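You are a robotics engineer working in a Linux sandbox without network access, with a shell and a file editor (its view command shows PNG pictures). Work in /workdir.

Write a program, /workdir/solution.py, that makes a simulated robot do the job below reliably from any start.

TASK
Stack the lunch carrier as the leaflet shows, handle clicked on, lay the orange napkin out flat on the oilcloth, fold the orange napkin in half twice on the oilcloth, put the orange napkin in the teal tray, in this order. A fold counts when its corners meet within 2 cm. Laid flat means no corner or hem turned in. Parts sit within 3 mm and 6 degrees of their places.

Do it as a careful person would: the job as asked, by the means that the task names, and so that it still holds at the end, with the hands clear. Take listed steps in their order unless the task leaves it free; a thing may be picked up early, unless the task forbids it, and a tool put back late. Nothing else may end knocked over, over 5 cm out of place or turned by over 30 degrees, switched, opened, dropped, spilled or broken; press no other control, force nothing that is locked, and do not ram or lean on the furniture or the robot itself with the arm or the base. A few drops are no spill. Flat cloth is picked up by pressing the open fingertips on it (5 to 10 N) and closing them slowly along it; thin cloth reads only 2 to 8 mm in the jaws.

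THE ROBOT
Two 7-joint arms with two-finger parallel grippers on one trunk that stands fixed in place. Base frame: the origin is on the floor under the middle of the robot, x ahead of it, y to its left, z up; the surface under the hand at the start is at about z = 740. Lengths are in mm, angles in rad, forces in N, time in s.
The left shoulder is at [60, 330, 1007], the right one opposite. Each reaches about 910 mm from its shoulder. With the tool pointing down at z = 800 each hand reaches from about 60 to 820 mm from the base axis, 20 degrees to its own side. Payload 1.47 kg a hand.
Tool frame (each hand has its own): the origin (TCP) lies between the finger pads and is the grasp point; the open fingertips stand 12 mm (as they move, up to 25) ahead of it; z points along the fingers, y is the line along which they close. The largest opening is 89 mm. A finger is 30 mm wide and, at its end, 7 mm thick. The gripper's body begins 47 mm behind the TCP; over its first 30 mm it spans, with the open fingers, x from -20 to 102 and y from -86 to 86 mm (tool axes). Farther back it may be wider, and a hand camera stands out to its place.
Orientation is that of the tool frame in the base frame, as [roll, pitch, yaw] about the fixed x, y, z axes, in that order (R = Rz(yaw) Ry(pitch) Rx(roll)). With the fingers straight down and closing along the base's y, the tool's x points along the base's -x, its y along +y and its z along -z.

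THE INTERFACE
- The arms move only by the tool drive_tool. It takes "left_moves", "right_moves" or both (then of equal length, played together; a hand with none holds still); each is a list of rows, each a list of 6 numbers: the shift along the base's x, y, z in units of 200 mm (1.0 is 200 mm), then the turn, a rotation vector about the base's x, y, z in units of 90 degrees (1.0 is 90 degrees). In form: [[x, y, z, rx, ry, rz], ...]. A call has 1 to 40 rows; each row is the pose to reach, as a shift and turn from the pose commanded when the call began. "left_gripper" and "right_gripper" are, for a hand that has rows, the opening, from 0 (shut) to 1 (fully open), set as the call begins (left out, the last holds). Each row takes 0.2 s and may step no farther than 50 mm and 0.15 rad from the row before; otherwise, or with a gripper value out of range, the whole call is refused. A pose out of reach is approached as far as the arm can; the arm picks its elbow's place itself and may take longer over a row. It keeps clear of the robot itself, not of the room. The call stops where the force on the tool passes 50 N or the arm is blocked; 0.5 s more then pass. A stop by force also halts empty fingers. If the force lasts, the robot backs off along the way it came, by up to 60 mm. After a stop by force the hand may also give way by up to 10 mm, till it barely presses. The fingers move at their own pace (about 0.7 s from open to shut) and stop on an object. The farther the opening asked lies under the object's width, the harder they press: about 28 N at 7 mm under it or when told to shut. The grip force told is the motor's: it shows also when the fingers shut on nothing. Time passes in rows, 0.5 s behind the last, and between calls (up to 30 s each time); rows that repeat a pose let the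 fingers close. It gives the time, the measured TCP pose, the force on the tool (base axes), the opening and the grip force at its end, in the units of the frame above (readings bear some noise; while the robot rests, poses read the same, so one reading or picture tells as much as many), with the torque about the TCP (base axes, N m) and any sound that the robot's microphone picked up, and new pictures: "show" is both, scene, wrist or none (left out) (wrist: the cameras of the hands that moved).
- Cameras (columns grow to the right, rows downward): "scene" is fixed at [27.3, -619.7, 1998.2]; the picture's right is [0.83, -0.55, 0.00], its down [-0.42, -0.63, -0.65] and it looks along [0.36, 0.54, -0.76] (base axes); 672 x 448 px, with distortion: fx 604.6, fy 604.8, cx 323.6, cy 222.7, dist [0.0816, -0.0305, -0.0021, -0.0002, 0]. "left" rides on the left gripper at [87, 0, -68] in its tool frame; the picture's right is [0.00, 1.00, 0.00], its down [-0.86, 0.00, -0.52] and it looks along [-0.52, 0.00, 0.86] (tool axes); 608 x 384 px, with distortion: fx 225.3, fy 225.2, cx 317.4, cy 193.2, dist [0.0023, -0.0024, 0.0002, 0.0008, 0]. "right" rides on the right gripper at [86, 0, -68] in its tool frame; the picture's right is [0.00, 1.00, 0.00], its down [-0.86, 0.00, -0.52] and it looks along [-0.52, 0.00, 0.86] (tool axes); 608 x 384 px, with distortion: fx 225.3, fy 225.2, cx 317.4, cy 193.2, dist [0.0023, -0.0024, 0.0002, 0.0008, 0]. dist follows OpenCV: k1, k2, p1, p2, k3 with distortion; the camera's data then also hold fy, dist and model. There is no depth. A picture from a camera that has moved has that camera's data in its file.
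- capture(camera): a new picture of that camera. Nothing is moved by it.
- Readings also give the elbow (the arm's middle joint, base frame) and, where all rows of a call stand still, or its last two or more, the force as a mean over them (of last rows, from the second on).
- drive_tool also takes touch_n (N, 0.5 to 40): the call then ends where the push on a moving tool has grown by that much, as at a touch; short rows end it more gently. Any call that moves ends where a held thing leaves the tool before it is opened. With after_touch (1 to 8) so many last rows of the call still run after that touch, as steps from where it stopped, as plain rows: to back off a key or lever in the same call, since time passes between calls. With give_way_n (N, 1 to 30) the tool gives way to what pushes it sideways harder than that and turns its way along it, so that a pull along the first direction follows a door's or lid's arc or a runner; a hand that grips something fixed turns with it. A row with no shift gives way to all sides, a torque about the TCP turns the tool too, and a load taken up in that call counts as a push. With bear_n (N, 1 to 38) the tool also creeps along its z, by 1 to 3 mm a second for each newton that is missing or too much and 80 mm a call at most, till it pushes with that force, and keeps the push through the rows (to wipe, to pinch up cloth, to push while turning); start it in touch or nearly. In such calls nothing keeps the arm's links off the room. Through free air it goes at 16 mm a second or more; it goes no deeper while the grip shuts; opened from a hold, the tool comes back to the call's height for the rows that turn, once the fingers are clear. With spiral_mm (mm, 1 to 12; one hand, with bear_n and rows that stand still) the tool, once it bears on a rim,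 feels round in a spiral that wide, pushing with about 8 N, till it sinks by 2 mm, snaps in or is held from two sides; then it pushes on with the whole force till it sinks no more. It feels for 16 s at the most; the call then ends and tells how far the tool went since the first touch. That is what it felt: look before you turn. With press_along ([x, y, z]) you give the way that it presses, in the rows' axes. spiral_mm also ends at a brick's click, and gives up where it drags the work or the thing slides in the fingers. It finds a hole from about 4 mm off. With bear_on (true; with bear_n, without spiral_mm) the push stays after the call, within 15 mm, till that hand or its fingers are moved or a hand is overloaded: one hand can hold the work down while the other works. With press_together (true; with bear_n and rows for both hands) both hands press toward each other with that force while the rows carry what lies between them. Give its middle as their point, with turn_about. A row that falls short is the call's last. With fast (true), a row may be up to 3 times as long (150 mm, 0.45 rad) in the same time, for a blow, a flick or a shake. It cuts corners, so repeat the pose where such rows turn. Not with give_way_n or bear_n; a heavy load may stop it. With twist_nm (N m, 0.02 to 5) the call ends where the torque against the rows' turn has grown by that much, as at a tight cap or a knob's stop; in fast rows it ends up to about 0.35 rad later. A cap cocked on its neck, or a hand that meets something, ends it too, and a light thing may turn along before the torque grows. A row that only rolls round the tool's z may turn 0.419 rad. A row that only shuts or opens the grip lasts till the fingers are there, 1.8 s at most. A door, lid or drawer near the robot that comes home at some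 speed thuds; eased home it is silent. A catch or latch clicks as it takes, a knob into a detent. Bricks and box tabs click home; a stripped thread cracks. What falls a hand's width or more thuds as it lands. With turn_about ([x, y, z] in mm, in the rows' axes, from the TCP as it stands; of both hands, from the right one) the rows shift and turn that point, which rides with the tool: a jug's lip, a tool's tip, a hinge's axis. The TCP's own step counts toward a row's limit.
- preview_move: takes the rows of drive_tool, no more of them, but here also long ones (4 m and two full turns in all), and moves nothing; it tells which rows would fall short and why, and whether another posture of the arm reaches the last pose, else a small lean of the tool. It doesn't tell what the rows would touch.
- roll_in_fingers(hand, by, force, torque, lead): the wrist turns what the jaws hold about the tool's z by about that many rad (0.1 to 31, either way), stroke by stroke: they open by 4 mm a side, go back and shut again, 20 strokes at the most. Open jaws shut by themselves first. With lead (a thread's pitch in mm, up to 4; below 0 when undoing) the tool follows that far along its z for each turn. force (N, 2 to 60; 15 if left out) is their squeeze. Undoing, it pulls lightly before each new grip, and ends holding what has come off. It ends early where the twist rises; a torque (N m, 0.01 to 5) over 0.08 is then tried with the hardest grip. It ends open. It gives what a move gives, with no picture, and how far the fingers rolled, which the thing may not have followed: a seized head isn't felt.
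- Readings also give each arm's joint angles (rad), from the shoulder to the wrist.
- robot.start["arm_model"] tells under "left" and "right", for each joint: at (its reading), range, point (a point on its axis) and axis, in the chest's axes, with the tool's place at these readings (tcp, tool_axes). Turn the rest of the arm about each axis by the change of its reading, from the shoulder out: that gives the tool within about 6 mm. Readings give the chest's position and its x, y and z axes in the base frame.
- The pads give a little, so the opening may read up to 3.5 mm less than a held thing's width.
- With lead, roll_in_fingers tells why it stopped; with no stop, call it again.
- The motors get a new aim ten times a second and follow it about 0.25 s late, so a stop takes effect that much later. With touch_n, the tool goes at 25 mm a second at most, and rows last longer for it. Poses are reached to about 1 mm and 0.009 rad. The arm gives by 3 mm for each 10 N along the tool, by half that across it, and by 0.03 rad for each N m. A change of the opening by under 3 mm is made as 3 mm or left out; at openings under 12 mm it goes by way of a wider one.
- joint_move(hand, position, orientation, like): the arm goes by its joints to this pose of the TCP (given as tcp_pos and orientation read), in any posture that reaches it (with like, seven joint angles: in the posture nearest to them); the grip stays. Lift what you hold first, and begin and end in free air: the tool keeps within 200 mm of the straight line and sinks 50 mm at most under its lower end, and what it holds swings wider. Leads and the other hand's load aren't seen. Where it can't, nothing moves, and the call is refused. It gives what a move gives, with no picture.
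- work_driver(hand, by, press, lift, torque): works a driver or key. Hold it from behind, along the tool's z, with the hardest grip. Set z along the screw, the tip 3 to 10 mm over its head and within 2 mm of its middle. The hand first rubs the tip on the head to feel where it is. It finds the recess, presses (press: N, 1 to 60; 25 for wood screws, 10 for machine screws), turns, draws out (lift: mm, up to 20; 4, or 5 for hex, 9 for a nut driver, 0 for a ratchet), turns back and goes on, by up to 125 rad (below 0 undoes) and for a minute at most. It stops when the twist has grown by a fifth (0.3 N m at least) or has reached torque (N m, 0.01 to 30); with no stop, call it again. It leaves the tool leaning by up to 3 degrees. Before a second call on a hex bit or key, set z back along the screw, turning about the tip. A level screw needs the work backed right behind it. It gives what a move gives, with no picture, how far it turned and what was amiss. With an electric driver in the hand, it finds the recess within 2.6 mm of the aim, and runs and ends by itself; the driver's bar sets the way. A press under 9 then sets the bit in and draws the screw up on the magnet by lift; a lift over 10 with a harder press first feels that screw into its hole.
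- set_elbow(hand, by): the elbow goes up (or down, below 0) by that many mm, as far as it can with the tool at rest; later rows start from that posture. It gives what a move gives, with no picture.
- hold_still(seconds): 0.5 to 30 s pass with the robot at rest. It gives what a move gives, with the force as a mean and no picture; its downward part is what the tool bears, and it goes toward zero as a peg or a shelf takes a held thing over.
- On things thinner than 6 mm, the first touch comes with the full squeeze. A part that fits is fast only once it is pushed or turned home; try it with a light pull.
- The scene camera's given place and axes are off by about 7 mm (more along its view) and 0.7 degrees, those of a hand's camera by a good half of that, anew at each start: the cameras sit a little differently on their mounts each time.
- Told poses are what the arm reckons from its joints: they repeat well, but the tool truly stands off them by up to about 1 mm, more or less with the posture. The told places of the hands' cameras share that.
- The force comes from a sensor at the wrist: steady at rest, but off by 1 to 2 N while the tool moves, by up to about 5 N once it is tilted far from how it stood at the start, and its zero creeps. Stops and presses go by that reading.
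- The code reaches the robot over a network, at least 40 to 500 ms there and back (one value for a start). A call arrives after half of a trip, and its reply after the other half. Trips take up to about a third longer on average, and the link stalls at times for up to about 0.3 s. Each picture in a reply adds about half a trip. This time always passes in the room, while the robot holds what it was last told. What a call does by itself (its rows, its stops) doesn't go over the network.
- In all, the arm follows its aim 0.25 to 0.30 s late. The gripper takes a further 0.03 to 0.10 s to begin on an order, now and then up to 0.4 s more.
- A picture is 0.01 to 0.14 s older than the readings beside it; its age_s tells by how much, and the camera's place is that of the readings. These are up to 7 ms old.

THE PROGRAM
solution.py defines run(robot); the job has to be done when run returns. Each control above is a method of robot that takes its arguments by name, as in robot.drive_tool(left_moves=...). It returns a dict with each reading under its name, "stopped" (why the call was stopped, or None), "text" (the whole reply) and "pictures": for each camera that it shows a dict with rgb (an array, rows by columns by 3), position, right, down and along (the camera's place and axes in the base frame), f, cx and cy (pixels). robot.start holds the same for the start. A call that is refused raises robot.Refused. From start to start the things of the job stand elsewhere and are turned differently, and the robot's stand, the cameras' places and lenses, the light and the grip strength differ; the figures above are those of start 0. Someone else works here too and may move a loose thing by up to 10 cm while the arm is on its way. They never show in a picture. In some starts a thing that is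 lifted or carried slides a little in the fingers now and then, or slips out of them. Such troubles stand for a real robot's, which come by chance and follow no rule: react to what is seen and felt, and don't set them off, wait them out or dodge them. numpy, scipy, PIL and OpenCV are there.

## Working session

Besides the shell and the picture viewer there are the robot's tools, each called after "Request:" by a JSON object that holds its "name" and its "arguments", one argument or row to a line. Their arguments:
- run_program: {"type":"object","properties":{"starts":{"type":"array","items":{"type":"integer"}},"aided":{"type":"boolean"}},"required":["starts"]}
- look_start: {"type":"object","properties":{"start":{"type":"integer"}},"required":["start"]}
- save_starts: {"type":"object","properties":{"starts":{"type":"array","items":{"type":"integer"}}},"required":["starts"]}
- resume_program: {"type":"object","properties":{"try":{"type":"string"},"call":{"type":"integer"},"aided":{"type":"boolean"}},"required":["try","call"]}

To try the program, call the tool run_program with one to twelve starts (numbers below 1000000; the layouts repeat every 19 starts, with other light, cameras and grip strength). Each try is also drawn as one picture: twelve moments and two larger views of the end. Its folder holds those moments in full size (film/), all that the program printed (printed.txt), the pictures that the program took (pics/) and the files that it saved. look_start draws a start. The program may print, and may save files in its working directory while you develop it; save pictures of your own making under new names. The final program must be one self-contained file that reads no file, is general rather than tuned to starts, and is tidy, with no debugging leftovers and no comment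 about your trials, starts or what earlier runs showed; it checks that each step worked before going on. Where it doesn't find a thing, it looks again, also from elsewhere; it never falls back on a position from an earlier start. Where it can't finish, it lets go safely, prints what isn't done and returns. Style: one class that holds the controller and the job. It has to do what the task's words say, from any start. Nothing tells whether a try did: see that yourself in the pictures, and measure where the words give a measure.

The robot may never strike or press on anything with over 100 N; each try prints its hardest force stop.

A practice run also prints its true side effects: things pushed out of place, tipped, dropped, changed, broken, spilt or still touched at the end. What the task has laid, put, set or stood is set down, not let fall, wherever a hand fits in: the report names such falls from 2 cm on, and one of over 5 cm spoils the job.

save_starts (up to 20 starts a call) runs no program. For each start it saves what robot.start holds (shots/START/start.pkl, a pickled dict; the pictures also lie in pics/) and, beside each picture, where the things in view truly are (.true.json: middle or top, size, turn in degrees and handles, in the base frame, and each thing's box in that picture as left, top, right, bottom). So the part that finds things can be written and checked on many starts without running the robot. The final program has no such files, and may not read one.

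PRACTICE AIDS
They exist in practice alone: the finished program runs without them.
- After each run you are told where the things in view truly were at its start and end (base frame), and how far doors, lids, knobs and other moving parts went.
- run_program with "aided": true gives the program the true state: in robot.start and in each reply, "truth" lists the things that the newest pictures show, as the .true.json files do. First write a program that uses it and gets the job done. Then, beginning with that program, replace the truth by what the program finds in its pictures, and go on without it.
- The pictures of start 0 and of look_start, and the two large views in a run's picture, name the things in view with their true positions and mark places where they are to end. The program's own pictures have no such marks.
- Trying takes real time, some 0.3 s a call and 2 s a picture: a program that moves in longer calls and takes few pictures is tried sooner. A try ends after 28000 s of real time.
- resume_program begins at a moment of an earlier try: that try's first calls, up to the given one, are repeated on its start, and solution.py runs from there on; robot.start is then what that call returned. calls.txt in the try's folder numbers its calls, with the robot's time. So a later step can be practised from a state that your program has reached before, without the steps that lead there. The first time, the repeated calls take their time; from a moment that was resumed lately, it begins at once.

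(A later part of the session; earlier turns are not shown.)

```bash
cd /workdir; cat src/70_handling.py
```

```text
    # ---------------------------------------------------------------- planning how to lay cloth

    def obstacles(self):
        """The posts of the carrier, and of the tray's rim."""
        sides = [box_corners(np.linspace(-1, 1, 16), (-1, 1), [0]) @ turn(UP, angle) for angle in (0, 90)]
        rim = apply(self.tray, (TRAY_HALF - 3) * np.vstack(sides))
        return np.vstack([self.posts(), [(x, y, 4, TABLE + TRAY_HEIGHT) for x, y, _ in rim]])

    def links(self, hand, pose, rise=0.0):
        """Points along the middle of an arm, from the gripper's body to near the elbow.

        Rise is how far the forearm goes from the lowest (0) to the highest (1) that it can be.
        """
        wrist = self.wrist(hand, pose)
        back = SHOULDER[hand] - wrist
        bend = np.arccos(min((FOREARM ** 2 + back @ back - (ARM_LENGTH - FOREARM) ** 2) / (2 * FOREARM * norm(back)), 1))
        forearm = turn(np.cross(back, UP), rise * np.degrees(bend)) @ unit(back)
        bulge = WRIST_BULGE * np.sign(SHOULDER[hand][1]) * unit(np.cross(back, pose[1][:, 2]))
        return np.vstack([pose[0] - np.outer((150, 200, TOOL_LENGTH), pose[1][:, 2]),
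                          wrist + np.outer(range(0, 300, 40), forearm), wrist + bulge + np.outer((0, 45, 90, 130), forearm)])

    def misses_posts(self, hand, pose, gap, posts, margin):
        near = posts[(norm(posts[:, :2] - pose[0][:2]) < 260) & (posts[:, 3] > pose[0][2] - 60)]
        return (self.room(self.links(hand, pose), posts) > 46 + margin
                and (not len(near) or self.clearance(pose, gap, near) > margin))

    def is_clear(self, hand, pose, gap, posts):
        """Whether an arm can take a pose, and then stays off the posts, and its camera off the table."""
        return (self.spare_reach(hand, pose) > 8 and self.spare_twist(hand, pose) > 14 and self.wrist(hand, pose)[0] > 190
                and apply(pose, (103, 0, -47))[2] > TABLE + 22 and self.misses_posts(hand, pose, gap, posts, 9))

    def is_safe(self, plan, posts):
        """Whether the arms can follow a whole plan, and stay off the posts all the way."""
        approach = self.raised(plan.pinch, HOVERS)
        retreat = plan.exit + self.raised((plan.landing + plan.exit)[-1], HOVERS[::-1])
        carry, opening = plan.lift + plan.lay + plan.landing, plan.grips[LEFT].opening
        legs = [(approach, opening), (carry, 0), (plan.lift[-1:] + plan.shortcut[:1], 0),
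                (retreat, 4 + (opening if plan.back or plan.exit else SLACK_GAP))]
        return (all(self.misses_posts(hand, pose, gap, posts, 5) for steps, gap in legs for a, b in zip(steps, steps[1:])
                    for hand in a for pose in poses_between(a[hand], b[hand]))
                and self.can_follow(self.by_hand(approach + carry)))

    @staticmethod
    def by_hand(steps):
        return {hand: [step[hand] for step in steps] for hand in steps[0]}

    def are_apart(self, left, right, gap):
        """Whether the two arms stay off each other at these poses."""
        if norm(self.links(LEFT, left, 1)[:, None] - self.links(RIGHT, right)).min() < 130:
            return False
        boxes, points = self.hand_model(gap)
        own = np.vstack([apply(chain(inverse(a), b), points) for a, b in ((left, right), (right, left))])[:, None]
        return norm(own - np.clip(own, boxes.min(-1), boxes.max(-1))).min() > 20

    @staticmethod
    def tilt(pose):
        """The way that a tool's top leans, as long as the sine of the lean."""
        return at_height(-pose[1][:, 2], 0)

    def stance(self, hand, aim, posts, wish=0, other=None):
        """The pose for an aim whose tilt is nearest to a wished one; None if there is none.

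        An aim has a point for the fingertips, the camera's yaw, the place along the fingertips' edge that holds the
        cloth (None: their lowest), and a slide if the fingers are to open or close on the table there.
        """
        rubbing = aim.slide is not None
        sides = aim.yaw + np.arange(0, 360, 180 if rubbing else 30)
        tilts = [0 * X] + [np.sin(np.radians(lean)) * toward(side) for lean in range(5, 46, 5) for side in sides]
        gap, upright = (aim.opening + 6) * rubbing, aim.roll @ facing(aim.yaw)
        for tilt in sorted(tilts, key=lambda tilt: norm(tilt - wish)):
            rotation = turn(np.cross(UP, tilt), np.degrees(np.arcsin(norm(tilt)))) @ upright
            edge = self.low_edge(rotation) if aim.edge is None else aim.edge
            pose = (aim.point - at_height(edge * rotation[:, 0], -FINGER_HALF_WIDTH * abs(rotation[2, 0]))
                    - self.tip_length(0) * rotation[:, 2], rotation)
            if (self.is_clear(hand, pose, gap, posts) and (not other or self.are_apart(pose, other, gap))
                    and (not rubbing or self.is_clear(hand, shifted(pose, aim.slide), gap, posts))):
                return pose
        return None

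    @staticmethod
    def low_edge(rotation):
        """Where along its x the fingertips of a tool touch the table first."""
        return -FINGER_HALF_WIDTH * np.clip(4 * rotation[2, 0], -1, 1)

    def stances(self, aims, posts, wishes):
        """A stance for each hand that has an aim, tilted as nearly as may be as wished; None if there are none."""
        def misfit(poses):
            return max(norm(self.tilt(pose) - wishes[hand]) for hand, pose in poses.items())

        alone = {hand: self.stance(hand, aim, posts, wishes[hand]) for hand, aim in aims.items()}
        if len(aims) == 1 or not all(alone.values()):
            return alone if all(alone.values()) else None
        options, away = [], unit(aims[RIGHT].point - aims[LEFT].point) - Y
        for share in (0, 0.1, 0.25, 0.5):
            right = self.stance(RIGHT, aims[RIGHT], posts, self.tilt(alone[RIGHT]) + share * unit(away))
            left = self.stance(LEFT, aims[LEFT], posts, wishes[LEFT], right)
            options += [{LEFT: left, RIGHT: right}] if left else []
            if left and misfit({LEFT: left}) < misfit({RIGHT: right}) + 0.1:
                break
        return min(options, key=misfit, default=None)

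    @staticmethod
    def over_edge(end, drop):
        """A way to lay the napkin: let it down before the table and draw it over the edge, which keeps it taut."""
        top, brink = TABLE + drop + HEADROOM, vec(TABLE_EDGE - 60, end[1], TABLE + 30)
        path = [at_height(brink + 120 * X, top), *np.linspace(at_height(brink, top), brink, 3),
                *np.linspace(brink, end + (-20, 0, 30), 8)[1:]]
        return SimpleNamespace(paths=[path], end=end, brush=30 * X, middle=end - drop / 2 * X, pace=dict(step=30))

    @staticmethod
    def in_a_sweep(end, along, drop):
        """A way to lay the napkin: sweep it down on the table, with the hands going along a direction."""
        top = drop + HEADROOM
        paths = [[end - (20 + (1 - gone) * (drop * (1 + spare / 3) - 20)) * along
                  + (top - (gone + spare * (down - gone)) * (top - 30)) * UP for gone, down in LAY_PATH]
                 for spare in (1, 0.6, 0.2)]
        return SimpleNamespace(paths=paths, end=end, brush=30 * along, middle=end - min(drop / 2, 140) * along,
                               pace=dict(step=145, fast=True))

    def over_rim(self, along, far):
        """A way to lay the folded napkin so far into the tray: its lower end trails over the rim, which keeps it shut."""
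        end = self.tray[0] + far * along + TRAY_FLOOR * UP
        path = [end - back * along + rise * UP for back, rise in ((235, 175), (205, 140), (150, 105), (75, 65), (10, 30))]
        return SimpleNamespace(paths=[path], end=end, brush=10 * along, middle=self.tray[0], pace=dict(step=25))

    def plan_lay(self, grips, way, span=0.0, swing=0.0, ironing=True):
        """Poses to pinch the napkin, hang it up and lay it down in a certain way; None if there are none.

        The fingertips go so far apart (span). A single hand turns by swing; two hands turn till they stand side by side.
        Ironing is to open the fingers on the cloth at the end, which strokes the pinches out.
        """
        posts, first = self.obstacles(), np.mean([grip.held for grip in grips.values()], 0)
        if RIGHT in grips:
            swing = wrap(90 - heading(grips[LEFT].held - first))
        offsets = {LEFT: span / 2 * Y, RIGHT: -span / 2 * Y}
        back = {hand: ironing * turn(UP, swing) @ (grip.point - grip.held) for hand, grip in grips.items()}

        def aims(middle, share=1, slides=None):
            return {hand: SimpleNamespace(
                point=middle + turn(UP, (share - 1) * swing) @ offsets[hand], yaw=yaws[hand] + share * swing,
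                edge=self.low_edge(pinch[hand][1]), roll=np.eye(3), slide=slides and slides[hand],
                opening=grips[hand].opening if ironing or RIGHT not in grips else SLACK_GAP) for hand in grips}

        def between(start, stop, route):
            """Stances for steps of (middle, share of the swing), which tilt over from one stance to another."""
            found = []
            for step, share in zip(route, np.linspace(0, 1, len(route))):
                found.append(self.stances(aims(*step), posts, {
                    hand: (1 - share) * self.tilt(start[hand]) + share * self.tilt(stop[hand]) for hand in grips}))
                if not found[-1]:
                    return None
            return found

        for yaws, pinch in self.pinch_options(grips, posts):
            rest = None
            for path in way.paths:
                rise = [(first + (path[0] - first) * (share, share, min(0.5 + 2 * share, 1)), share)
                        for share in np.linspace(0, 1, 3 + int(abs(swing) / 30))]
                fall = [(point, 1) for point in path]
                twists = [[(aim.yaw - heading(aim.point - SHOULDER[hand])) % 360 for hand, aim in aims(*step).items()]
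                          for step in rise + fall]
                if abs(np.diff(twists, axis=0)).max() > 180:
                    continue
                rest = rest or self.stances(aims(way.end + 5 * UP, slides=back), posts,
                                            {hand: self.tilt(pinch[hand]) / 2 for hand in grips})
                if not rest:
                    break
                hang = self.stances(aims(path[0]), posts, {hand: self.tilt(rest[hand]) / 2 for hand in grips})
                lay = hang and between(hang, rest, fall)
                lift = lay and between(pinch, hang, rise)
                if lift:
                    plan = SimpleNamespace(
                        grips=grips, way=way, pinch=pinch, lift=lift, lay=lay[1:], back=ironing and back, stretch=0, exit=[],
                        shortcut=[step for step, point in zip(lay, path) if point[0] > TABLE_EDGE + 50][1:],
                        landing=[{hand: shifted(pose, 4 * UP - way.brush) for hand, pose in rest.items()}, rest])
                    if self.is_safe(plan, posts):
                        return plan
        return None

    def plan_turnover(self, grip, end, along, tilt):
        """Poses for the left hand to pinch an edge and lead it over in an arc, so that it ends facing along a direction.

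        The tool tilts with the edge. It opens with the lower finger at rest, which then strokes the edge out.
        """
        posts, across = self.obstacles(), toward(grip.angle + 90)
        for _, pinch in self.pinch_options({LEFT: grip}, posts):
            tips, arc = apply(inverse(pinch[LEFT]), grip.point), []
            for share in np.linspace(0, 1, 13):
                rotation = turn(UP, share * wrap(heading(along) - grip.angle)) @ turn(across, share * tilt) @ pinch[LEFT][1]
                point = grip.held + (1 - np.cos(np.pi * share)) / 2 * (end - grip.held)
                arc.append({LEFT: (point + (14 + 61 * np.sin(np.pi * share)) * UP - rotation @ tips, rotation)})
            opened = shifted(arc[-1][LEFT], grip.opening / 2 * turn(np.cross(UP, along), tilt) @ -along)
            plan = SimpleNamespace(
                grips={LEFT: grip}, pinch=pinch, lift=arc[1:7], lay=arc[7:], shortcut=arc[7:], landing=arc[-1:],
                way=SimpleNamespace(end=end, middle=end - 45 * along, pace=dict(step=20)), back=False, stretch=0,
                exit=[{LEFT: shifted(opened, far * along + rise * UP)} for far, rise in ((0, 0), (50, 0), (75, 35))])
            if self.is_safe(plan, posts):
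                return plan
        return None

    def pinch_options(self, grips, posts):
        """The ways to turn the cameras for some pinches, as (yaws, stances); those that lean least come first."""
        options = []
        for sides in product((90, -90), repeat=len(grips)):
            yaws = {hand: grips[hand].angle + side for hand, side in zip(grips, sides)}
            pinch = self.stances({hand: SimpleNamespace(point=grip.point, yaw=yaws[hand], edge=None, slide=grip.held - grip.point,
                                                        opening=grip.opening, roll=turn(toward(grip.angle - 90), grip.lean))
                                  for hand, grip in grips.items()}, posts, dict.fromkeys(grips, 0))
            options += [(yaws, pinch)] if pinch else []
        return sorted(options, key=lambda option: sum(norm(self.tilt(pose)) for pose in option[1].values()))

    # ---------------------------------------------------------------- handling cloth

    def follow_steps(self, steps, **options):
        """Lead the hands through a list of stances, also past a slip; returns whether they got to the last."""
        for _ in range(3):
            stopped = self.move_both(self.by_hand(steps), **options)
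            if "left the tool" not in (stopped or ""):
                break
            steps = steps[np.argmin([self.error(LEFT, step[LEFT]) for step in steps]):]
        return not stopped and all(self.error(hand, pose) < 25 for hand, pose in steps[-1].items())

    def raised(self, poses, rises):
        return [{hand: self.within_reach(hand, shifted(pose, rise * UP)) for hand, pose in poses.items()} for rise in rises]

    def touch_down(self, poses, opening):
        """Bring the open fingertips down on the cloth, side by side."""
        if not self.follow_steps(self.raised(poses, HOVERS), gaps=dict.fromkeys(poses, opening), step=40, rest=1):
            raise RuntimeError("the hands can't get down to the napkin")
        for hand, pose in poses.items():
            self.move(hand, shifted(pose, -8 * UP), touch_n=3, step=10)

    def rub(self, slides, start, stop, force):
        """Press the fingertips on the table and take them slowly from one opening to another, while the hands slide."""
        def press(gap, share, rows):
            return self.drive(**{hand + "_moves": [[*(share * slide / 200), 0, 0, 0]] * rows for hand, slide in slides.items()},
                              **{hand + "_gripper": gap / FULL_GAP for hand in slides}, bear_n=force, press_along=[0, 0, -1])

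        for rows in (2, 5, 5, 5):
            if press(start, 0, rows):
                raise RuntimeError("the fingertips can't press on the napkin")
            if min(self.force(hand)[2] for hand in slides) > 0.6 * force:
                break
        way = max(abs(stop - start), *map(norm, slides.values()))
        gaps = np.linspace(start, stop, max(round(way / 13), 1) + 1)[1:]
        for gap in gaps:
            press(gap, 1 / len(gaps), 2)

    def release(self, hands, opening):
        """Open the fingers on the cloth and lift them off."""
        poses = {hand: self.pose(hand) for hand in hands}
        self.follow_steps([poses], gaps=dict.fromkeys(hands, opening + 4), rest=1)
        self.follow_steps(self.raised(poses, np.linspace(0, max(SAFE_HEIGHT - poses[LEFT][0][2], 0), 6)[1:]))

    def draw_taut(self, plan):
        """Move the left hand aside till the hanging napkin pulls, and keep it so far out for the rest of a plan."""
        start = self.pose(LEFT)
        self.shift(LEFT, plan.stretch * Y, touch_n=3, step=15)
        gain = (self.pose(LEFT)[0] - start[0]) * Y - 10 * Y
        self.move(LEFT, shifted(start, gain))
        for step in plan.lay + plan.landing:
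            step[LEFT] = shifted(step[LEFT], gain)

    def carry(self, plan):
        """Hang the pinched napkin up and bring it down again; with a hold lost, it doesn't leave the table."""
        def holding():
            return all(self.gap(hand) > 0.9 for hand in plan.grips)

        hung = self.follow_steps(plan.lift, **(plan.way.pace if plan.exit else dict(step=35, rest=6)))
        if hung and holding() and plan.stretch:
            self.draw_taut(plan)
        laid = hung and holding() and self.follow_steps(plan.lay, rest=1, **plan.way.pace)
        if not laid:
            self.follow_steps(plan.shortcut, step=25)
        if not (self.follow_steps(plan.landing, step=12, rest=1) and laid and holding()):
            raise RuntimeError("the napkin couldn't be laid down as planned")

    def lay(self, plans):
        """Pinch the napkin, hang it up, lay it down and let go, by the first of some plans that can be done."""
        plan = next(filter(None, plans), None)
        if not plan:
            raise RuntimeError("the hands can't get at the napkin")
        slides = {hand: grip.held - grip.point - grip.opening / 2 * np.sin(np.radians(grip.lean)) * UP
                  for hand, grip in plan.grips.items()}
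        opening, misses = plan.grips[LEFT].opening, self.misses
        self.misses = misses + [grip.point for grip in plan.grips.values()]
        try:
            self.touch_down(plan.pinch, opening)
            self.rub(slides, opening, 0, 6)
            missed = [grip.point for hand, grip in plan.grips.items() if not grip.least < self.gap(hand) < 30]
            self.misses = missed and misses + missed
            if missed:
                self.rub({hand: -slide for hand, slide in slides.items()}, 0, opening + 2, 3)
                raise RuntimeError("the fingers didn't get a good hold of the napkin")
            self.napkin, self.last_held = plan.way.middle, plan.way.end
            self.carry(plan)
            if plan.back:
                self.rub(plan.back, 0, opening + 2, 3)
            elif plan.exit:
                self.follow_steps(plan.exit[:1], gaps={LEFT: opening}, step=8, rest=1)
                self.follow_steps(plan.exit[1:], step=12)
            elif RIGHT in plan.grips:
                opening = SLACK_GAP
        finally:
            self.release(plan.grips, opening)
```

```bash
cd /workdir; cat src/80_napkin.py src/90_run.py
```

```text
    # ---------------------------------------------------------------- finding the napkin and the tray

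    def look_down(self, target, height=1075):
        """A picture from the left hand, straight above a place."""
        self.clear_for(LEFT)
        view = self.look_at(LEFT, at_height(target, TABLE) - (height - 670) / 3 * X, height, facing(180, 17), gap=0)
        self.unwind(LEFT)
        return view

    def teal_patches(self, view):
        spots, colours, seen = self.top_view(view, TABLE + TRAY_HEIGHT)
        red, blue, _ = self.tints(colours)
        return [spots[blob] for blob in self.blobs(seen & (red < -0.45) & (abs(blue) < 0.25), 1500)]

    def find_tray(self):
        known = [] if self.tray is None else [self.tray[0]]
        for place in known + [self.oilcloth[0] + (x, y, 0) for x, y in ((150, 300), (0, 400), (150, 100), (-50, 200))]:
            for patch in self.teal_patches(self.look_down(place)):
                middle, size, angle = cv2.minAreaRect(patch[:, :2].astype(np.float32))
                if abs(np.subtract(size, 2 * TRAY_HALF)).max() < 14:
                    self.tray = vec(*middle, TABLE), turn(UP, wrap(angle, 90))
                    return self.tray
        raise RuntimeError("the tray wasn't found")

    def in_tray(self, points, margin=0.0):
        return (abs(apply(inverse(self.tray), points)[..., :2]) < TRAY_HALF - margin).all(-1)

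    def see_napkin(self):
        """Look at the whole napkin from above, and find the tray anew if it shows elsewhere."""
        places = [self.oilcloth[0] + (x, y, 0) for x, y in ((-80, 300), (-20, 20), (-100, 450), (150, 300), (-100, -200))]
        for target in ([] if self.napkin is None else [self.napkin]) + places:
            for height in (1100, 1110, 1150):
                view = self.look_down(target, height)
                cloth = self.cloth_in(view)
                if not cloth:
                    break
                target = self.napkin = (cloth.outline.min(0) + cloth.outline.max(0)) / 2
                if cloth.whole or height == 1150:
                    if any(self.in_tray(patch, -8).mean() < 0.95 for patch in self.teal_patches(view)[:1]):
                        self.attempt(self.find_tray)
                    return cloth
        raise RuntimeError("the napkin wasn't found")

    # ---------------------------------------------------------------- spreading the napkin

    @staticmethod
    def grip(point, closing, opening=PINCH_GAP, sliding=True, lean=0.0, least=1.3):
        """A pinch at a point.

        A hand that slides along its closing direction keeps the finger on that side in place.
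        With a lean, the other finger is the lower one. The shut jaws have to read a least gap.
        """
        point = at_height(point, TABLE)
        return SimpleNamespace(point=point, angle=heading(closing), opening=opening, lean=lean, least=least,
                               held=point + sliding * opening / 2 * unit(closing))

    def is_sound(self, cloth, grip):
        """Whether both fingers would come down on cloth, and not where a pinch has just failed."""
        return (grip.point[0] > TABLE_EDGE + 28 and all(norm(grip.point - miss) > 12 for miss in self.misses)
                and self.cover(cloth, grip.point + np.outer((-23, 0, 23), toward(grip.angle))).min() > 0.5)

    def hem_grip(self, hem, mark, slant):
        """A pinch so far along a hem that closes across it (slant 0), or along it (90) or against it (-90)."""
        before, point, after = np.transpose([np.interp(mark + vec(-30, 0, 30), hem.marks, row) for row in hem.points.T])
        along = unit(after - before)
        inward = np.cross(UP, along)
        grip = self.grip(point + (13 if slant else 29) * inward, turn(UP, -slant) @ inward)
        grip.mark, grip.depth = mark + (grip.held - grip.point) @ along, (grip.held - point) @ inward
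        return grip

    def tip_grips(self, cloth):
        """Pinches at the points where the napkin's outline stands out, the sharpest first."""
        angles, inward = self.bends(cloth)
        tips = np.nonzero((angles == ndimage.minimum_filter(angles, 15, mode="wrap")) & (angles < 175))[0]
        options = [[self.grip(cloth.outline[k] + depth * inward[k], inward[k]) for depth in (38, 54)]
                   for k in tips[np.argsort(angles[tips])]]
        return [grip for grips in options for grip in [grip for grip in grips if self.is_sound(cloth, grip)][:1]]

    def hem_holds(self, cloth):
        """Pairs of pinches on a hem, the most promising first.

        Sense is 1 if the napkin keeps its side up when it is laid away from the robot, and -1 if toward it.
        Outboard is how much of the hem is taken to lie beyond the right hand.
        """
        holds = []
        for hem in self.hems(cloth):
            length, sense = hem.marks[-1], 1 if abs(wrap(heading(hem.along) - 52)) < 83 else -1
            merit = 60 * hem.true + 30 * sense + 40 * self.chance.random()
            if self.last_held is not None and norm(hem.points.mean(0) - self.last_held) < 70:
                merit -= 60
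            for a, b, slant_a, slant_b in product(*2 * [(30, 45, 70, 105, 140)], *2 * [(0, 90)]):
                if length - a - b < 95 + (slant_a + slant_b) / 3:
                    continue
                grips = self.hem_grip(hem, a, slant_a), self.hem_grip(hem, length - b, -slant_b)
                corners = hem.corners[0] and a < 50, hem.corners[1] and b < 50
                gain = (length - a - b) * (0.5 + hem.true / 2) + 50 * sum(corners) - (slant_a + slant_b) / 2
                if merit + gain > 110 and all(self.is_sound(cloth, grip) for grip in grips):
                    holds.append(SimpleNamespace(merit=merit + gain, grips=dict(zip((RIGHT, LEFT), grips[::sense])),
                                                 sense=sense, outboard=np.where(corners, (a, b), 45)[::sense][0]))
                    holds[-1].kind = f"hem{sense:+d} {length:.0f}/{hem.true:.1f} c{sum(corners)} {a},{b} {slant_a},{slant_b}"  # DEV
        return sorted(holds, key=lambda hold: -hold.merit)

    def beside_carrier(self, x, room, limits):
        """A place so far ahead of the oilcloth's middle and so far left of the carrier, within limits either way."""
        posts, middle = self.posts(), self.oilcloth[0]
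        return middle + (x, np.clip((posts[:, 1] + posts[:, 2]).max() + room - middle[1], *limits), 0)

    def plan_hem_lay(self, hold):
        """Plan a lay by a hem that leaves the napkin as near to the oilcloth's middle as the arms allow."""
        right, left = hold.grips[RIGHT], hold.grips[LEFT]
        span, depth = abs(left.mark - right.mark) - 2, (left.depth + right.depth) / 2
        offset = hold.sense * (NAPKIN / 2 - depth), hold.outboard + (span - NAPKIN) / 2, 0
        for x in (-20, -45, -62, -78, -110) if hold.sense > 0 else (-20, -45):
            end, drop = self.beside_carrier(x, 205, (-15, 28)) + offset, NAPKIN - depth + 20
            way = self.over_edge(end, drop) if hold.sense > 0 else self.in_a_sweep(end, -X, drop)
            plan = self.plan_lay(hold.grips, way, span)
            if plan:
                self.kind = self.kind[:5] + f'{x}' + self.kind[5:]  # DEV
                return plan
        return None

    def plan_tip_lay(self, grips):
        """Plan a lay by any two pinches, which are drawn apart while the napkin hangs."""
        span, posts = norm(grips[0].held - grips[1].held), self.obstacles()
        end = at_height((TABLE_EDGE + 215, self.beside_carrier(0, 85, (-150, -90))[1] + span / 2), TABLE)
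        for right, left in sorted((grips, grips[::-1]), key=lambda pair: norm(pair[0].point - SHOULDER[RIGHT])):
            plan = (abs(wrap(heading(left.point - right.point) - 70)) < 100
                    and self.plan_lay({RIGHT: right, LEFT: left}, self.over_edge(end, 280), span))
            if plan:
                plan.stretch = max(330 - span, 0)
                stretched = [shifted(plan.landing[-1][LEFT], (30, share * plan.stretch, 0)) for share in (0.5, 1)]
                if all(self.is_clear(LEFT, pose, PINCH_GAP, posts) for pose in stretched):
                    return plan
        return None

    def spreading_plans(self, cloth):
        """Ways to open the napkin further, the most promising first; None stands for one that can't be done."""
        posts, tips = self.obstacles(), self.tip_grips(cloth)

        @lru_cache(None)
        def right_can_at(x, y, angle):
            return bool(self.pinch_options({RIGHT: self.grip((x, y), toward(angle))}, posts))

        def right_can(grip):
            return right_can_at(*grip.point[:2], grip.angle)

        def spacing(grips):
            return norm(grips[0].held - grips[1].held)

        if self.stalls < 3:
            for hold in islice((hold for hold in self.hem_holds(cloth) if right_can(hold.grips[RIGHT])), 20):
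                self.kind = hold.kind  # DEV
                yield self.plan_hem_lay(hold)
            for grips in sorted(combinations(tips, 2), key=lambda grips: 60 * self.chance.random() - spacing(grips)):
                if 130 < spacing(grips) < 320 and any(map(right_can, grips)):
                    self.kind = f"pair {spacing(grips):.0f}"  # DEV
                    yield self.plan_tip_lay(grips)
        self.stalls, self.widest = 0, 0
        depths = ndimage.distance_transform_edt(cloth.mask)
        deepest = cloth.spots[np.unravel_index(depths.argmax(), depths.shape)]
        central = [self.grip(deepest, toward(angle + 90 * self.chance.random())) for angle in (0, 90)]
        end = at_height((TABLE_EDGE + 130, self.beside_carrier(0, 85, (-130, -90))[1]), TABLE)
        for grip in tips[:max(3 - len(self.misses), 0)] + central + tips:
            self.kind = "single"  # DEV
            yield self.plan_lay({LEFT: grip}, self.in_a_sweep(end, toward(-100 + 15 * self.chance.random()), 390))

    def slide(self, by):
        """Press the open fingertips on the napkin, ahead of its middle, and draw it along the table."""
        self.kind = "slide"  # DEV
        for reach in (90, 45):
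            grip = self.grip(self.napkin + reach * unit(by), np.cross(UP, by), 76, sliding=False)
            grip.held = grip.point + by
            for _, poses in self.pinch_options({LEFT: grip}, self.obstacles()):
                try:
                    self.touch_down(poses, grip.opening)
                    self.rub({LEFT: by}, grip.opening, grip.opening, 4)
                finally:
                    self.release([LEFT], grip.opening)
                self.napkin = self.napkin + by
                return
        raise RuntimeError("the left hand can't get at the napkin")

    def spread(self, cloth):
        """Slide a napkin that only lies in the wrong place; else hang it up and lay it down once."""
        by = self.beside_carrier(-12, 205, (0, 12)) - at_height(self.napkin, TABLE)
        astray = self.is_flat(cloth) or cloth.share > 0.78 and cloth.outline[:, 0].min() < TABLE_EDGE
        self.slides = self.slides + 1 if astray and self.slides < 2 and norm(by) > 8 else 0
        if self.slides:
            self.slide(by)
        else:
            self.stalls = 0 if cloth.share > min(self.widest + 0.04, 0.75) else self.stalls + 1
            self.widest = max(self.widest, cloth.share)
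            self.lay(self.spreading_plans(cloth))

    # ---------------------------------------------------------------- folding the napkin

    def fold_plans(self, right, left, insets, ends):
        """Plans to hang the napkin up by the line between two points of its edges, and to lay it down double."""
        along = unit(left - right)
        for inset, x in product(insets, ends):
            grips = {hand: self.grip(point, np.cross(UP, along), sliding=False)
                     for hand, point in ((RIGHT, right + inset * along), (LEFT, left - inset * along))}
            way = self.over_edge(self.beside_carrier(x, 215, (0, 25)), NAPKIN / 2)
            yield self.plan_lay(grips, way, norm(left - right) - 2 * inset - 1, ironing=False)

    def fold_first(self, cloth):
        """Fold the flat napkin along the middle line that runs from side to side."""
        sheet, lines = self.sheet(cloth), []
        for axis in (0, 1):
            share = 0.5 + (sheet.margins[axis] - sheet.margins[axis + 2]) / 2 / PLAID_PITCH
            line = (1 - share) * sheet.middles.take(3, axis) + share * sheet.middles.take(4, axis)
            lines.append([line[0] + sheet.margins[3 - axis] * unit(line[0] - line[2]),
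                          line[-1] + sheet.margins[1 - axis] * unit(line[-1] - line[-3])])
        right, left = sorted(max(lines, key=lambda ends: abs(ends[0] - ends[1])[1]), key=lambda end: end[1])
        self.lay(self.fold_plans(right, left, (22, 40, 60), (30, 0)))

    def fold_second(self, cloth):
        """Take both layers of the halved napkin by their right end, and lay that over on the left one."""
        corners = sorted(self.corners(cloth), key=lambda corner: corner[1])
        ends = [sorted(end, key=lambda corner: corner[0]) for end in (corners[:2], corners[2:])]

        def plan(mark, tilt):
            (start, inward), (stop, outward) = [(near + mark * unit(far - near), np.cross(UP, unit(far - near)))
                                                for near, far in ends]
            grip = self.grip(start + 13 * inward, inward, 44, least=3.2)
            return self.plan_turnover(grip, stop - norm(grip.held - start) * outward, outward, tilt)

        self.lay(plan(mark, tilt) for tilt in (45, 30) for mark in (90, 75, 62))

    def put_in_tray(self, cloth):
        """Scoop the folded napkin up by its last fold, on the right, and lay it in the tray."""
        self.find_tray()
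        middles = self.side_middles(self.see_napkin())
        fold = min(middles, key=lambda middle: middle[1])
        inward = unit(middles.mean(0) - fold)
        grip = self.grip(fold + 11 * inward, inward, 44)
        sides = sorted(ring(1, 4) @ self.tray[1].T, key=lambda side: -side @ toward(30))[:2]
        self.lay(self.plan_lay({LEFT: grip}, self.over_rim(side, far), swing=wrap(heading(side) - heading(-inward)),
                               ironing=False) for side in sides for far in (52, 46, 40))

    def progress(self, cloth):
        """How many of the napkin's steps would leave it as it looks."""
        if self.on_oilcloth(cloth.outline, -3).all():
            return 1 if self.is_flat(cloth) else 2 if self.is_folded(cloth, 1) else 3 if self.is_folded(cloth, 2) else 0
        return 4 if self.in_tray(cloth.outline, 2).all() and self.is_folded(cloth, 2) else 0

    def do_napkin(self):
        """Take the napkin through its steps, each checked by a look; after one that went wrong, spread it anew."""
        steps = [(self.spread, "laid flat"), (self.fold_first, "folded"), (self.fold_second, "folded twice"),
                 (self.put_in_tray, "in the tray")]
        self.achieve("the napkin isn't begun: the tray wasn't found", self.find_tray, lambda: self.tray, 2)
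        done = repeats = 0
        for _ in range(MOST_LAYS):
            cloth = self.attempt(self.see_napkin) or self.see_napkin()
            seen = self.progress(cloth)
            repeats = repeats + 1 if seen == done else 0
            done = seen if seen in (1, done, done + 1) and repeats < 3 else 0
            if done == len(steps):
                return
            self.attempt(lambda: steps[done][0](cloth))
        raise RuntimeError(f"the napkin isn't {steps[done][1]}")

    # ---------------------------------------------------------------- the job

    def attempt(self, step):
        """Run a step and return its result; after trouble, say so and return None."""
        try:
            return step()
        except (RuntimeError, self.robot.Refused) as trouble:
            print("Trouble:", trouble)
            return None

    def achieve(self, lack, step, done, tries=5):
        """Repeat a step till a check shows that it worked; lack says what isn't done otherwise."""
        for _ in range(tries):
            self.attempt(step)
            self.free_hands()
            if self.attempt(done):
                return
        raise RuntimeError(lack)

    def free_hands(self):
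        for hand in 2 * list(OTHER):
            if self.held[hand]:
                self.attempt(lambda: self.put_back(hand))

    def run(self):
        todo = ["stacking the carrier", "laying out, folding and putting away the napkin"]
        try:
            self.achieve("the oilcloth wasn't found", self.calibrate, lambda: self.oilcloth, 3)
            for part in (self.stack_carrier, self.do_napkin):
                part()
                todo.pop(0)
            print("Done: the carrier is stacked, and the napkin lies folded in the tray.")
        except (RuntimeError, self.robot.Refused) as lack:
            print(f"Not done: {' and '.join(todo)}, as {lack}.")
        self.free_hands()
        for hand in OTHER:
            self.attempt(lambda: self.park(hand))


def run(robot):
    LunchJob(robot).run()
```

```bash
cd /workdir; cat src/60_cloth.py; cat build.py dev.py x_c3.py x_c5.py x_full.py
```

```text
    # ---------------------------------------------------------------- seeing the napkin

    def on_oilcloth(self, points, margin=0.0):
        return (abs(apply(inverse(self.oilcloth), points)[..., :2]) < OILCLOTH_HALF - margin).all(-1)

    def cloth_in(self, view, z=TABLE + 2):
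        """The napkin in a picture, as a mask over a level, with its outline; None if it isn't there."""
        spots, colours, seen = self.top_view(view, z)
        red, blue, _ = self.tints(colours)
        seen &= spots[..., 0] > TABLE_EDGE - 4
        # This mix of tints is the same on the napkin's orange and on its pale stripes, and lower on the table.
        plaid = 0.39 * np.exp(red) + 0.61 * np.exp(blue)
        wood = seen & (red > 0.08) & (red < 0.36) & (blue > -0.62) & (blue < -0.28)
        if not wood.any():
            return None
        plaid -= np.median(plaid[wood])
        orange = ndimage.binary_opening(seen & (plaid > 0.03) & (plaid < 0.2) & (red > np.median(red[wood]) + 0.21))
        if orange.sum() < 200:
            return None
        apart = 2 * ndimage.distance_transform_edt(~orange)
        bare = seen & (apart > 20) & self.on_oilcloth(spots, 2)
        nearest = tuple(ndimage.distance_transform_edt(~bare, return_distances=False, return_indices=True))
        ground = np.minimum(ndimage.median_filter(plaid, 9)[nearest], 0) * self.on_oilcloth(spots, 2)
        mask = seen & (apart < 24) & (plaid < 0.25) & (orange | (plaid > (ground + np.median(plaid[orange])) / 2))
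        mask = ndimage.binary_opening(ndimage.binary_fill_holes(ndimage.binary_closing(mask)), np.ones((5, 5)))
        for blob in self.blobs(mask, 1000):
            if 0.12 < orange[blob].mean() < 0.8:
                blob = ndimage.binary_fill_holes(ndimage.binary_dilation(blob, mask=plaid > ground / 2 + 0.04))
                border = max(cv2.findContours(blob.astype(np.uint8), cv2.RETR_EXTERNAL, cv2.CHAIN_APPROX_NONE)[0], key=len)
                hidden = ndimage.binary_dilation(blob, iterations=3) & ~seen & (spots[..., 0] > TABLE_EDGE)
                return SimpleNamespace(spots=spots, mask=blob, red=red, whole=not hidden.any(),
                                       share=4 * blob.sum() / NAPKIN ** 2, outline=spots[border[:, 0, 1], border[:, 0, 0]])
        return None

    def cover(self, cloth, points):
        """How much of each of these points the napkin covers, from 0 to 1."""
        return self.pick(cloth.mask.astype(np.float32), (points - cloth.spots[0, 0])[..., 1::-1] / 2)

    @staticmethod
    def bends(cloth, reach=36):
        """For each point of the outline: the angle that the cloth fills there, and the way into it."""
        offsets = grid(*[np.arange(-reach, reach + 1, 2)] * 2, 0)
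        disc = (norm(offsets) <= reach) & (norm(offsets) > reach / 3)
        cells = tuple(np.round((cloth.outline - cloth.spots[0, 0]) / 2).astype(int).T[:2])
        sums = [cv2.filter2D(cloth.mask.astype(np.float32), -1, disc * weight, borderType=cv2.BORDER_CONSTANT)[cells]
                for weight in (360 / disc.sum(), *np.moveaxis(offsets, -1, 0))]
        return sums[0], unit(np.column_stack(sums[1:]))

    @staticmethod
    def squares(cloth):
        """The plaid's orange squares that show about whole, as (middle, heading of a side, area)."""
        def blur(values, sigma):
            return ndimage.gaussian_filter(values * cloth.mask, sigma)

        rise = cloth.red - blur(cloth.red, 9) / np.maximum(blur(1.0, 9), 1e-3)
        along_x, along_y = np.gradient(cloth.red)
        grain = blur((along_x + 1j * along_y) ** 4 / (along_x ** 2 + along_y ** 2 + 1e-4), 4)
        labels, count = ndimage.label(ndimage.binary_opening(cloth.mask & (rise > 0), np.ones((3, 3))))
        found = []
        for label in range(1, count + 1):
            own = labels == label
            points, angle = cloth.spots[own], np.degrees(np.angle(grain[own].sum())) / 4
            sides = np.sqrt(12) * (points @ turn(UP, angle)).std(0)[:2]
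            if 14 < sides.min() and sides.max() < 34 and 4 * len(points) > 330:
                found.append((points.mean(0), angle, 4.0 * len(points)))
        return found

    def facets(self, cloth):
        """Stretches of unbroken plaid, the largest first: each maps (column, row) to a square."""
        left, facets = sorted(self.squares(cloth), key=lambda square: abs(square[2] - SQUARE ** 2)), []
        while left:
            facet, queue = {(0, 0): left.pop(0)}, [(0, 0)]
            for i, k in queue:
                middle, angle, _ = facet[i, k]
                for quarter, key in enumerate(((i + 1, k), (i, k + 1), (i - 1, k), (i, k - 1))):
                    for n, (other, own, area) in enumerate(left):
                        change = wrap(own - angle, 90)
                        along, across = ((other - middle) @ turn(UP, angle + change / 2 + 90 * quarter))[:2]
                        if key not in facet and abs(change) < 20 and 24 < along < 47 and abs(across) < 9:
                            facet[key] = other, angle + change, area
                            queue.append(key)
                            del left[n]
                            break
            facets.append(facet)
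        return sorted(facets, key=len, reverse=True)

    def margin(self, cloth, square, quarter):
        """How far a straight edge of the napkin runs from a square's middle on one side; nan if none is near."""
        out, side = turn(UP, square[1] + 90 * quarter).T[:2]
        depths = self.cover(cloth, square[0] + grid(np.arange(0.5, 40), (-8, 0, 8), 0) @ [out, side, UP]).sum(0)
        return depths.mean() if np.ptp(depths) < 6 and 10 < depths.mean() < 30 else np.nan

    def follow(self, cloth, point, along, inward):
        """The point up to which the napkin's edge runs on straight from a point of it."""
        line = point + np.arange(0, 240, 3)[:, None] * along
        straight = (self.cover(cloth, line + 8 * inward) > 0.5) & (self.cover(cloth, line - 10 * inward) < 0.5)
        return line[max(int(np.cumprod(straight).sum()), 1) - 1] + 1.5 * along

    def hems(self, cloth):
        """The edges of the napkin that run along its plaid; a fold may look like one.

        Each has points with the cloth to their left, their distances from the first one, the share of it that has
        a hem's margin, and how many of its ends are corners.
        """
        hems = []
        for facet, quarter in product(self.facets(cloth), range(4)):
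            rows = {}
            for key, square in facet.items():
                margin = self.margin(cloth, square, quarter)
                if margin > 0:
                    out = toward(square[1] + 90 * quarter)
                    rows.setdefault(key[quarter % 2], []).append((square[0] + margin * out, out, margin))
            for row in (row for row in rows.values() if len(row) > 1):
                along = np.cross(UP, unit(sum(out for _, out, _ in row)))
                points = np.array(sorted((point for point, _, _ in row), key=lambda point: point @ along))
                ends = []
                for near, sense in ((points[:3][::-1], 1), (points[-3:], -1)):
                    way = unit(near[-1] - near[0])
                    ends.append(self.follow(cloth, near[-1], way, sense * np.cross(way, UP)))
                points = np.vstack([ends[0], points, ends[1]])
                marks = np.r_[0, np.cumsum(norm(np.diff(points, axis=0)))]
                true = (abs(vec(*(margin for _, _, margin in row))[:, None] - HEM_MARGINS) < 3.5).sum(0).max()
                hems.append(SimpleNamespace(points=points, marks=marks, along=along, true=min(true * PLAID_PITCH / marks[-1], 1)))
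        for hem in hems:
            hem.corners = [any(abs(hem.along @ other.along) < 0.4 and norm(hem.points[end] - other.points[-1 - end]) < 36
                               for other in hems) for end in (0, -1)]
        return hems

    def sheet(self, cloth):
        """The napkin as a whole sheet, if all of its plaid shows; else None.

        It has the squares' middles, the margins of its last and first row and column, and its flaw: by how much
        its worst hem, corner or pair of squares falls short.
        """
        facet = next(iter(self.facets(cloth)), {})
        if len(facet) != SQUARES ** 2 or (np.ptp(list(facet), axis=0) != SQUARES - 1).any():
            return None
        keys = np.array(sorted(facet)).reshape(SQUARES, SQUARES, 2)
        middles = np.array([[facet[tuple(key)][0] for key in row] for row in keys])
        seen = np.nan_to_num([[self.margin(cloth, facet[tuple(key)], quarter) for key in side]
                              for quarter, side in enumerate((keys[-1], keys[:, -1], keys[0], keys[:, 0]))])
        margins = HEM_MARGINS[(np.median(seen, 1) > np.roll(np.median(seen, 1), 2)).astype(int)]
        flaws = [(margins[:, None] - seen).max()]
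        flaws += [PLAID_PITCH - norm(np.diff(middles, axis=axis)).min() - 2 for axis in (0, 1)]
        for quarter in range(4):
            block = np.rot90(middles, -quarter)[-2:, -2:]
            outs = unit(block[1, 1] - block[(0, 1), (1, 0)])
            corner = block[1, 1] + margins[[quarter, (quarter + 1) % 4]] @ outs
            flaws.append(38 - self.cover(cloth, corner - np.outer(np.arange(-9.5, 40), unit(outs.sum(0)))).sum())
        return SimpleNamespace(middles=middles, margins=margins, flaw=max(flaws))

    def is_flat(self, cloth):
        sheet = self.sheet(cloth)
        return bool(sheet) and sheet.flaw < 6.5

    @staticmethod
    def corners(cloth):
        """The corners of the four-sided figure that fits the napkin's outline, in their order round it."""
        points = cloth.outline[:, :2]
        corners = cv2.boxPoints(cv2.minAreaRect(points.astype(np.float32)))
        for _ in range(3):
            lines = []
            for a, b in zip(corners, np.roll(corners, -1, 0)):
                along, across = ((points - a) @ turn(UP, heading(b - a))[:2, :2]).T
                own = np.vstack([a, b, points[(abs(along / norm(b - a) - 0.5) < 0.42) & (abs(across) < 30)]])
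                vx, vy, x, y = cv2.fitLine(own.astype(np.float32), cv2.DIST_HUBER, 0, 0.01, 0.01).ravel()
                lines.append((-vy, vx, vy * x - vx * y))
            crossings = np.cross(np.roll(lines, 1, 0), lines)
            corners = crossings[:, :2] / crossings[:, 2:]
        return np.column_stack([corners, np.full(4, TABLE)])

    def side_middles(self, cloth):
        corners = self.corners(cloth)
        return (corners + np.roll(corners, -1, 0)) / 2

    def is_folded(self, cloth, folds):
        """Whether the napkin has the size and shape that one or two even folds give it."""
        if abs(cloth.share * 2 ** folds - 1) > 0.2:
            return False
        corners = self.corners(cloth)
        excess = np.sort(norm(corners - np.roll(corners, 1, 0))) - NAPKIN / vec(2, 2, folds, folds)
        return -16 < excess.min() and excess[:2].max() < 12 and excess.max() < 17
import glob,sys,pickle,base64
s=''.join(open(f).read() for f in sorted(glob.glob('src/*.py')))
open('job.py','w').write(s)
mem='MEM=None\n'
if len(sys.argv)>2:
    run,n=sys.argv[2],int(sys.argv[3]); sh=pickle.load(open(f'runs/{run}/shot_{n:03d}.pkl','rb'))
    mem='MEM=%r\n'%base64.b64encode(pickle.dumps((sh['memory'],sh['state'])))
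    t=sh['state']['time_s']; print([l.strip() for l in open(f'runs/{run}/calls.txt') if 'capture' in l and 0<=float(l.split()[1])-t<3], sh['who'])
if len(sys.argv)>1: s+='\n'+open('dev.py').read()+mem+open(sys.argv[1]).read()
open('solution.py','w').write(s)

# ======================================================== development hooks
import pickle, time, traceback
np.set_printoptions(precision=1, suppress=True, linewidth=170)
class Dev(LunchJob):
    count = 0
    def __init__(self, robot):
        super().__init__(robot); self.logf = open('log.txt', 'w'); self.T = {}; self.calls = 0; self.tag = ''
        self.note_truth(robot.start)
        if MEM:
            import base64
            m, st = pickle.loads(base64.b64decode(MEM)); vars(self).update(m); self.state = {**st, **robot.start}; self.count = 0
    def note_truth(self, r):
        self.T.update({t['name']: t for t in r.get('truth') or []})
    def log(self, *a):
        print(f"[{self.state['time_s']:.0f}]", *a, file=self.logf, flush=True)
    def memory(self):
        return {k: v for k, v in vars(self).items() if k not in ('robot', 'state', 'logf') and not callable(v)}
    def look(self, hand):
        r = self.robot.capture(camera=hand); self.note_truth(r); pic = r['pictures'][hand]
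        who = '/'.join(f.name for f in traceback.extract_stack()[-4:-1])
        pickle.dump(dict(pic=pic, hand=hand, who=who, memory=self.memory(), truth=r.get('truth'), state={k: v for k, v in self.state.items() if k not in ('pictures', 'text', 'truth')}), open(f'shot_{self.count:03d}.pkl', 'wb'))
        self.log(f'LOOK {self.count:03d}', hand, who); self.count += 1
        return self.make_view(hand, pic)
    def scene(self):
        r = self.robot.capture(camera='scene'); self.note_truth(r); return r
    def drive(self, **a):
        s = super().drive(**a); t = self.state
        who = '/'.join([f.name for f in traceback.extract_stack()[:-1] if f.name not in ('move', 'move_both', 'go', 'drive')][-2:])
        for h in (LEFT, RIGHT):
            if h + '_moves' in a:
                self.log(who, h[0], len(a[h + '_moves']), self.pose(h)[0], 'F', self.force(h), 'gap', self.gap(h), {k: v for k, v in a.items() if not k.endswith(('moves', 'gripper'))} or '', 'STOP ' + s.split('hand):')[-1][:60] if s else '', 'j', np.array(t[h + '_joint angles']))
        extra = [l for l in t['text'].splitlines() if not l.startswith(('time_s', 'left_', 'right_', 'chest', 'left joints allow', 'right joints allow', 'stopped in row'))]
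        if extra: self.log('   text:', ' | '.join(extra)[:400])
        return s
    def can_follow(self, goals, other_way=False):
        ok = super().can_follow(goals, other_way)
        if not ok or len(goals) > 1: self.log('   preview', ok, self.kind, self.preview[:330].replace('\n', ' | '))
        return ok
    def rearrange(self, hand, pose):
        a = np.array(self.state[hand + '_joint angles']); super().rearrange(hand, pose); self.log('   rearrange', hand, a, np.array(self.state[hand + '_joint angles']))
    def gauge(self, hand, views, freedom=IN_PINCH):
        h = self.held[hand]; old = h.pose
        try: super().gauge(hand, views, freedom)
        finally:
            d = chain(inverse(old), h.pose); self.log('   gauge', h.name, d[0], np.degrees(Rotation.from_matrix(d[1]).as_rotvec()), 'support %.2f' % self.support(views, chain(self.pose(hand), h.pose), SHAPES[h.name], 2))
    def spot(self, name, view):
        ok = super().spot(name, view); p = self.parts.get(name)
        self.log('   spot', name, ok, *((p[0], '%.1f' % heading(p[1][:, 0]), p[1][:, 2]) if ok else ()))
        return ok
    def tell(self, *names):
        for n in names:
            t = self.T.get(n); print(n, t and (t.get('centre'), t.get('yaw'), t.get('tilt'), t.get('foot_top_z')))
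    def track(self, name, view, *a):
        ok = super().track(name, view, *a); p = self.parts[name]; v = self.past_load(view); o = self.shape_of(name)
        self.log('   track', name, ok, p[0], '%.1f' % heading(p[1][:, 0]), 'support %.2f seen %d/%d' % (self.support([v], p, o), self.trace(v, p, o)[3].sum(), len(o.edges)))
        return ok
    def guard(self, *steps):
        try:
            for step in steps: step()
        except RuntimeError as e:
            print('FAIL', e); self.log('FAIL', e)
    def nap(self, tag='', hand=None, say=True):
        if hand: self.look(hand)
        else: self.scene()
        t = self.T['orange napkin']; c = np.array(t['own_corners'])
        line = f"{tag} {c.astype(int).tolist()} open {t['lies_open']} top {t['top_z']:.0f} gaps {self.gap(LEFT)} {self.gap(RIGHT)}".replace(', ', ',')
        self.log('NAP', line)
        if say: print(line)
        return c
    def cheat(self):
        self.scene(); self.oilcloth = vec(*self.T['oilcloth']['top']), np.eye(3)
    def props(self):
        """obstacles from the truth, as if the carrier were finished"""
        self.scene()
        for n, t in ((CARRIER, 'lunch carrier'), (RED, 'red lunch pot'), (YELLOW, 'yellow lunch pot')):
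            self.parts[n] = at_height(self.T[t]['centre'], TABLE), turn(UP, self.T[t]['yaw'] + 180)
        self.stack = [CARRIER, RED, YELLOW, LID, HANDLE, SPOON]
    note = ''; kind = ''
    def rub(self, slides, start, stop, force):
        super().rub(slides, start, stop, force)
        if stop == 0: self.note += ''.join(f" {h[0]}{self.gap(h)}/{np.degrees(np.arcsin(norm(self.tilt(self.pose(h))))):.0f}" for h in slides)
    def record(self, tag):
        self.scene(); t = self.T['orange napkin']; c = np.array(t['own_corners'])
        self.log('REC', tag, '|', self.kind, '|', self.note, '| open', t['lies_open'], 'top %.0f' % t['top_z'], 'sides', norm(c - np.roll(c, -1, 0)).astype(int).tolist(), '| shot', self.count)
    def attempt(self, step):
        try: return step()
        except (RuntimeError, self.robot.Refused) as e:
            self.note += ' !' + str(e)[:60]; self.log('TROUBLE', e)
            if self.loud: print('Trouble', e)
    loud = True
    def gaps_between(self, tag):
        self.scene(); t = self.T['orange napkin']; c = np.array(t['own_corners'])
        d = sorted(int(norm(a - b)) for a, b in combinations(c, 2))
        line = f"{tag} {self.note} d {d} top {t['top_z']:.0f} open {t['lies_open']} {(c - self.oilcloth[0]).astype(int).tolist()}".replace(', ', ',')
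        self.log('FOLD', line); self.note = ''; return line
def run(robot):
    j=Dev(robot)
    fs=j.follow_steps
    def follow(steps,**o):
        for part in ([[s] for s in steps] if j.watch and o.get('step')==25 else [steps]):
            r=fs(part,**o)
            if j.watch:
                j.scene(); c=np.array(j.T['orange napkin']['own_corners']); p=j.pose(LEFT); tip=p[0]+j.tip_length(0)*p[1][:,2]
                print((c-j.oilcloth[0]).round().astype(int).tolist(),'tip',(tip-j.oilcloth[0]).round(),j.gap(LEFT),j.T['lunch tray']['top']); j.look(LEFT)
        return r
    j.follow_steps=follow; j.watch=False
    j.attempt(lambda:j.fold_second(j.see_napkin())); print(j.gaps_between('f2')); j.watch=True
    c=j.see_napkin(); print(j.progress(c))
    j.attempt(lambda:j.put_in_tray(c)); print(j.gaps_between('tray')); c=j.see_napkin(); print(j.progress(c))
def run(robot):
    j=Dev(robot)
    def cs():
        j.scene(); return (np.array(j.T['orange napkin']['own_corners'])-j.oilcloth[0])[[0,3,2,1]].round().astype(int).tolist()
    j.attempt(lambda:j.fold_second(j.see_napkin())); print(cs())
    for y in (300,400,480):
        out=[]
        for lean in (20,30,45):
            for yaw in (90,270):
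                p=(vec(300,y,765),turn(Y,-lean)@facing(yaw)); out.append((lean,yaw,j.can_follow({LEFT:[shifted(p,150*UP),p]})))
        print(y,out)
    for force,by in ((2,(-50,0,0)),(4,(-50,0,0))):
        c=j.see_napkin(); by=vec(*by); g=j.grip(j.corners(c).mean(0)+20*unit(by),Y,76,sliding=False); g.held=g.point+by
        _,poses=j.pinch_options({LEFT:g},j.obstacles())[0]
        j.touch_down(poses,76); j.rub({LEFT:by},76,76,force); j.release([LEFT],76); print(force,cs())
    j.see_napkin()
def run(robot):
    j=Dev(robot); j.loud=False; out=[]; n=[0]
    def wrap_step(name,k):
        f=getattr(j,name)
        def g(c):
            if j.state['time_s']>LIMIT: raise KeyboardInterrupt
            j.note=''; j.kind=name
            try: j.attempt(lambda:f(c))
            finally:
                if k is None: n[0]+=1; j.record(f'{n[0]}')
                else:
                    bad='!'*('!' in j.note); j.gaps_between(name); p=np.array(j.T['orange napkin']['own_corners']); d=sorted(norm(a-b) for a,b in combinations(p,2))[k]
                    out.append(f"{f'@{n[0]} '*(k==1)}{name[-3:]}:{d:.0f}{bad}"); n[0]=0
        setattr(j,name,g)
    if robot.start.get('truth'):
        for name,k in (('spread',None),('fold_first',1),('fold_second',5),('put_in_tray',5)): wrap_step(name,k)
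    pr=j.progress
    def progress(c):
        r=pr(c); s=j.sheet(c); q=j.corners(c)
        j.log('SEEN',r,'share %.2f'%c.share,'flaw',s and round(s.flaw,1),norm(q-np.roll(q,1,0)),'shot',j.count-1); return r
    j.progress=progress
    sc=j.stack_carrier
    def stack(): sc(); out.append(f"carrier@{j.state['time_s']:.0f}{j.note}")
    j.stack_carrier=stack
    try: j.run()
    except KeyboardInterrupt: out.append(f'TIME @{n[0]}')
    except Exception as e: j.log('CRASH',traceback.format_exc()); out.append('crash '+repr(e)[:80])
    print(*out)
LIMIT=1300
```

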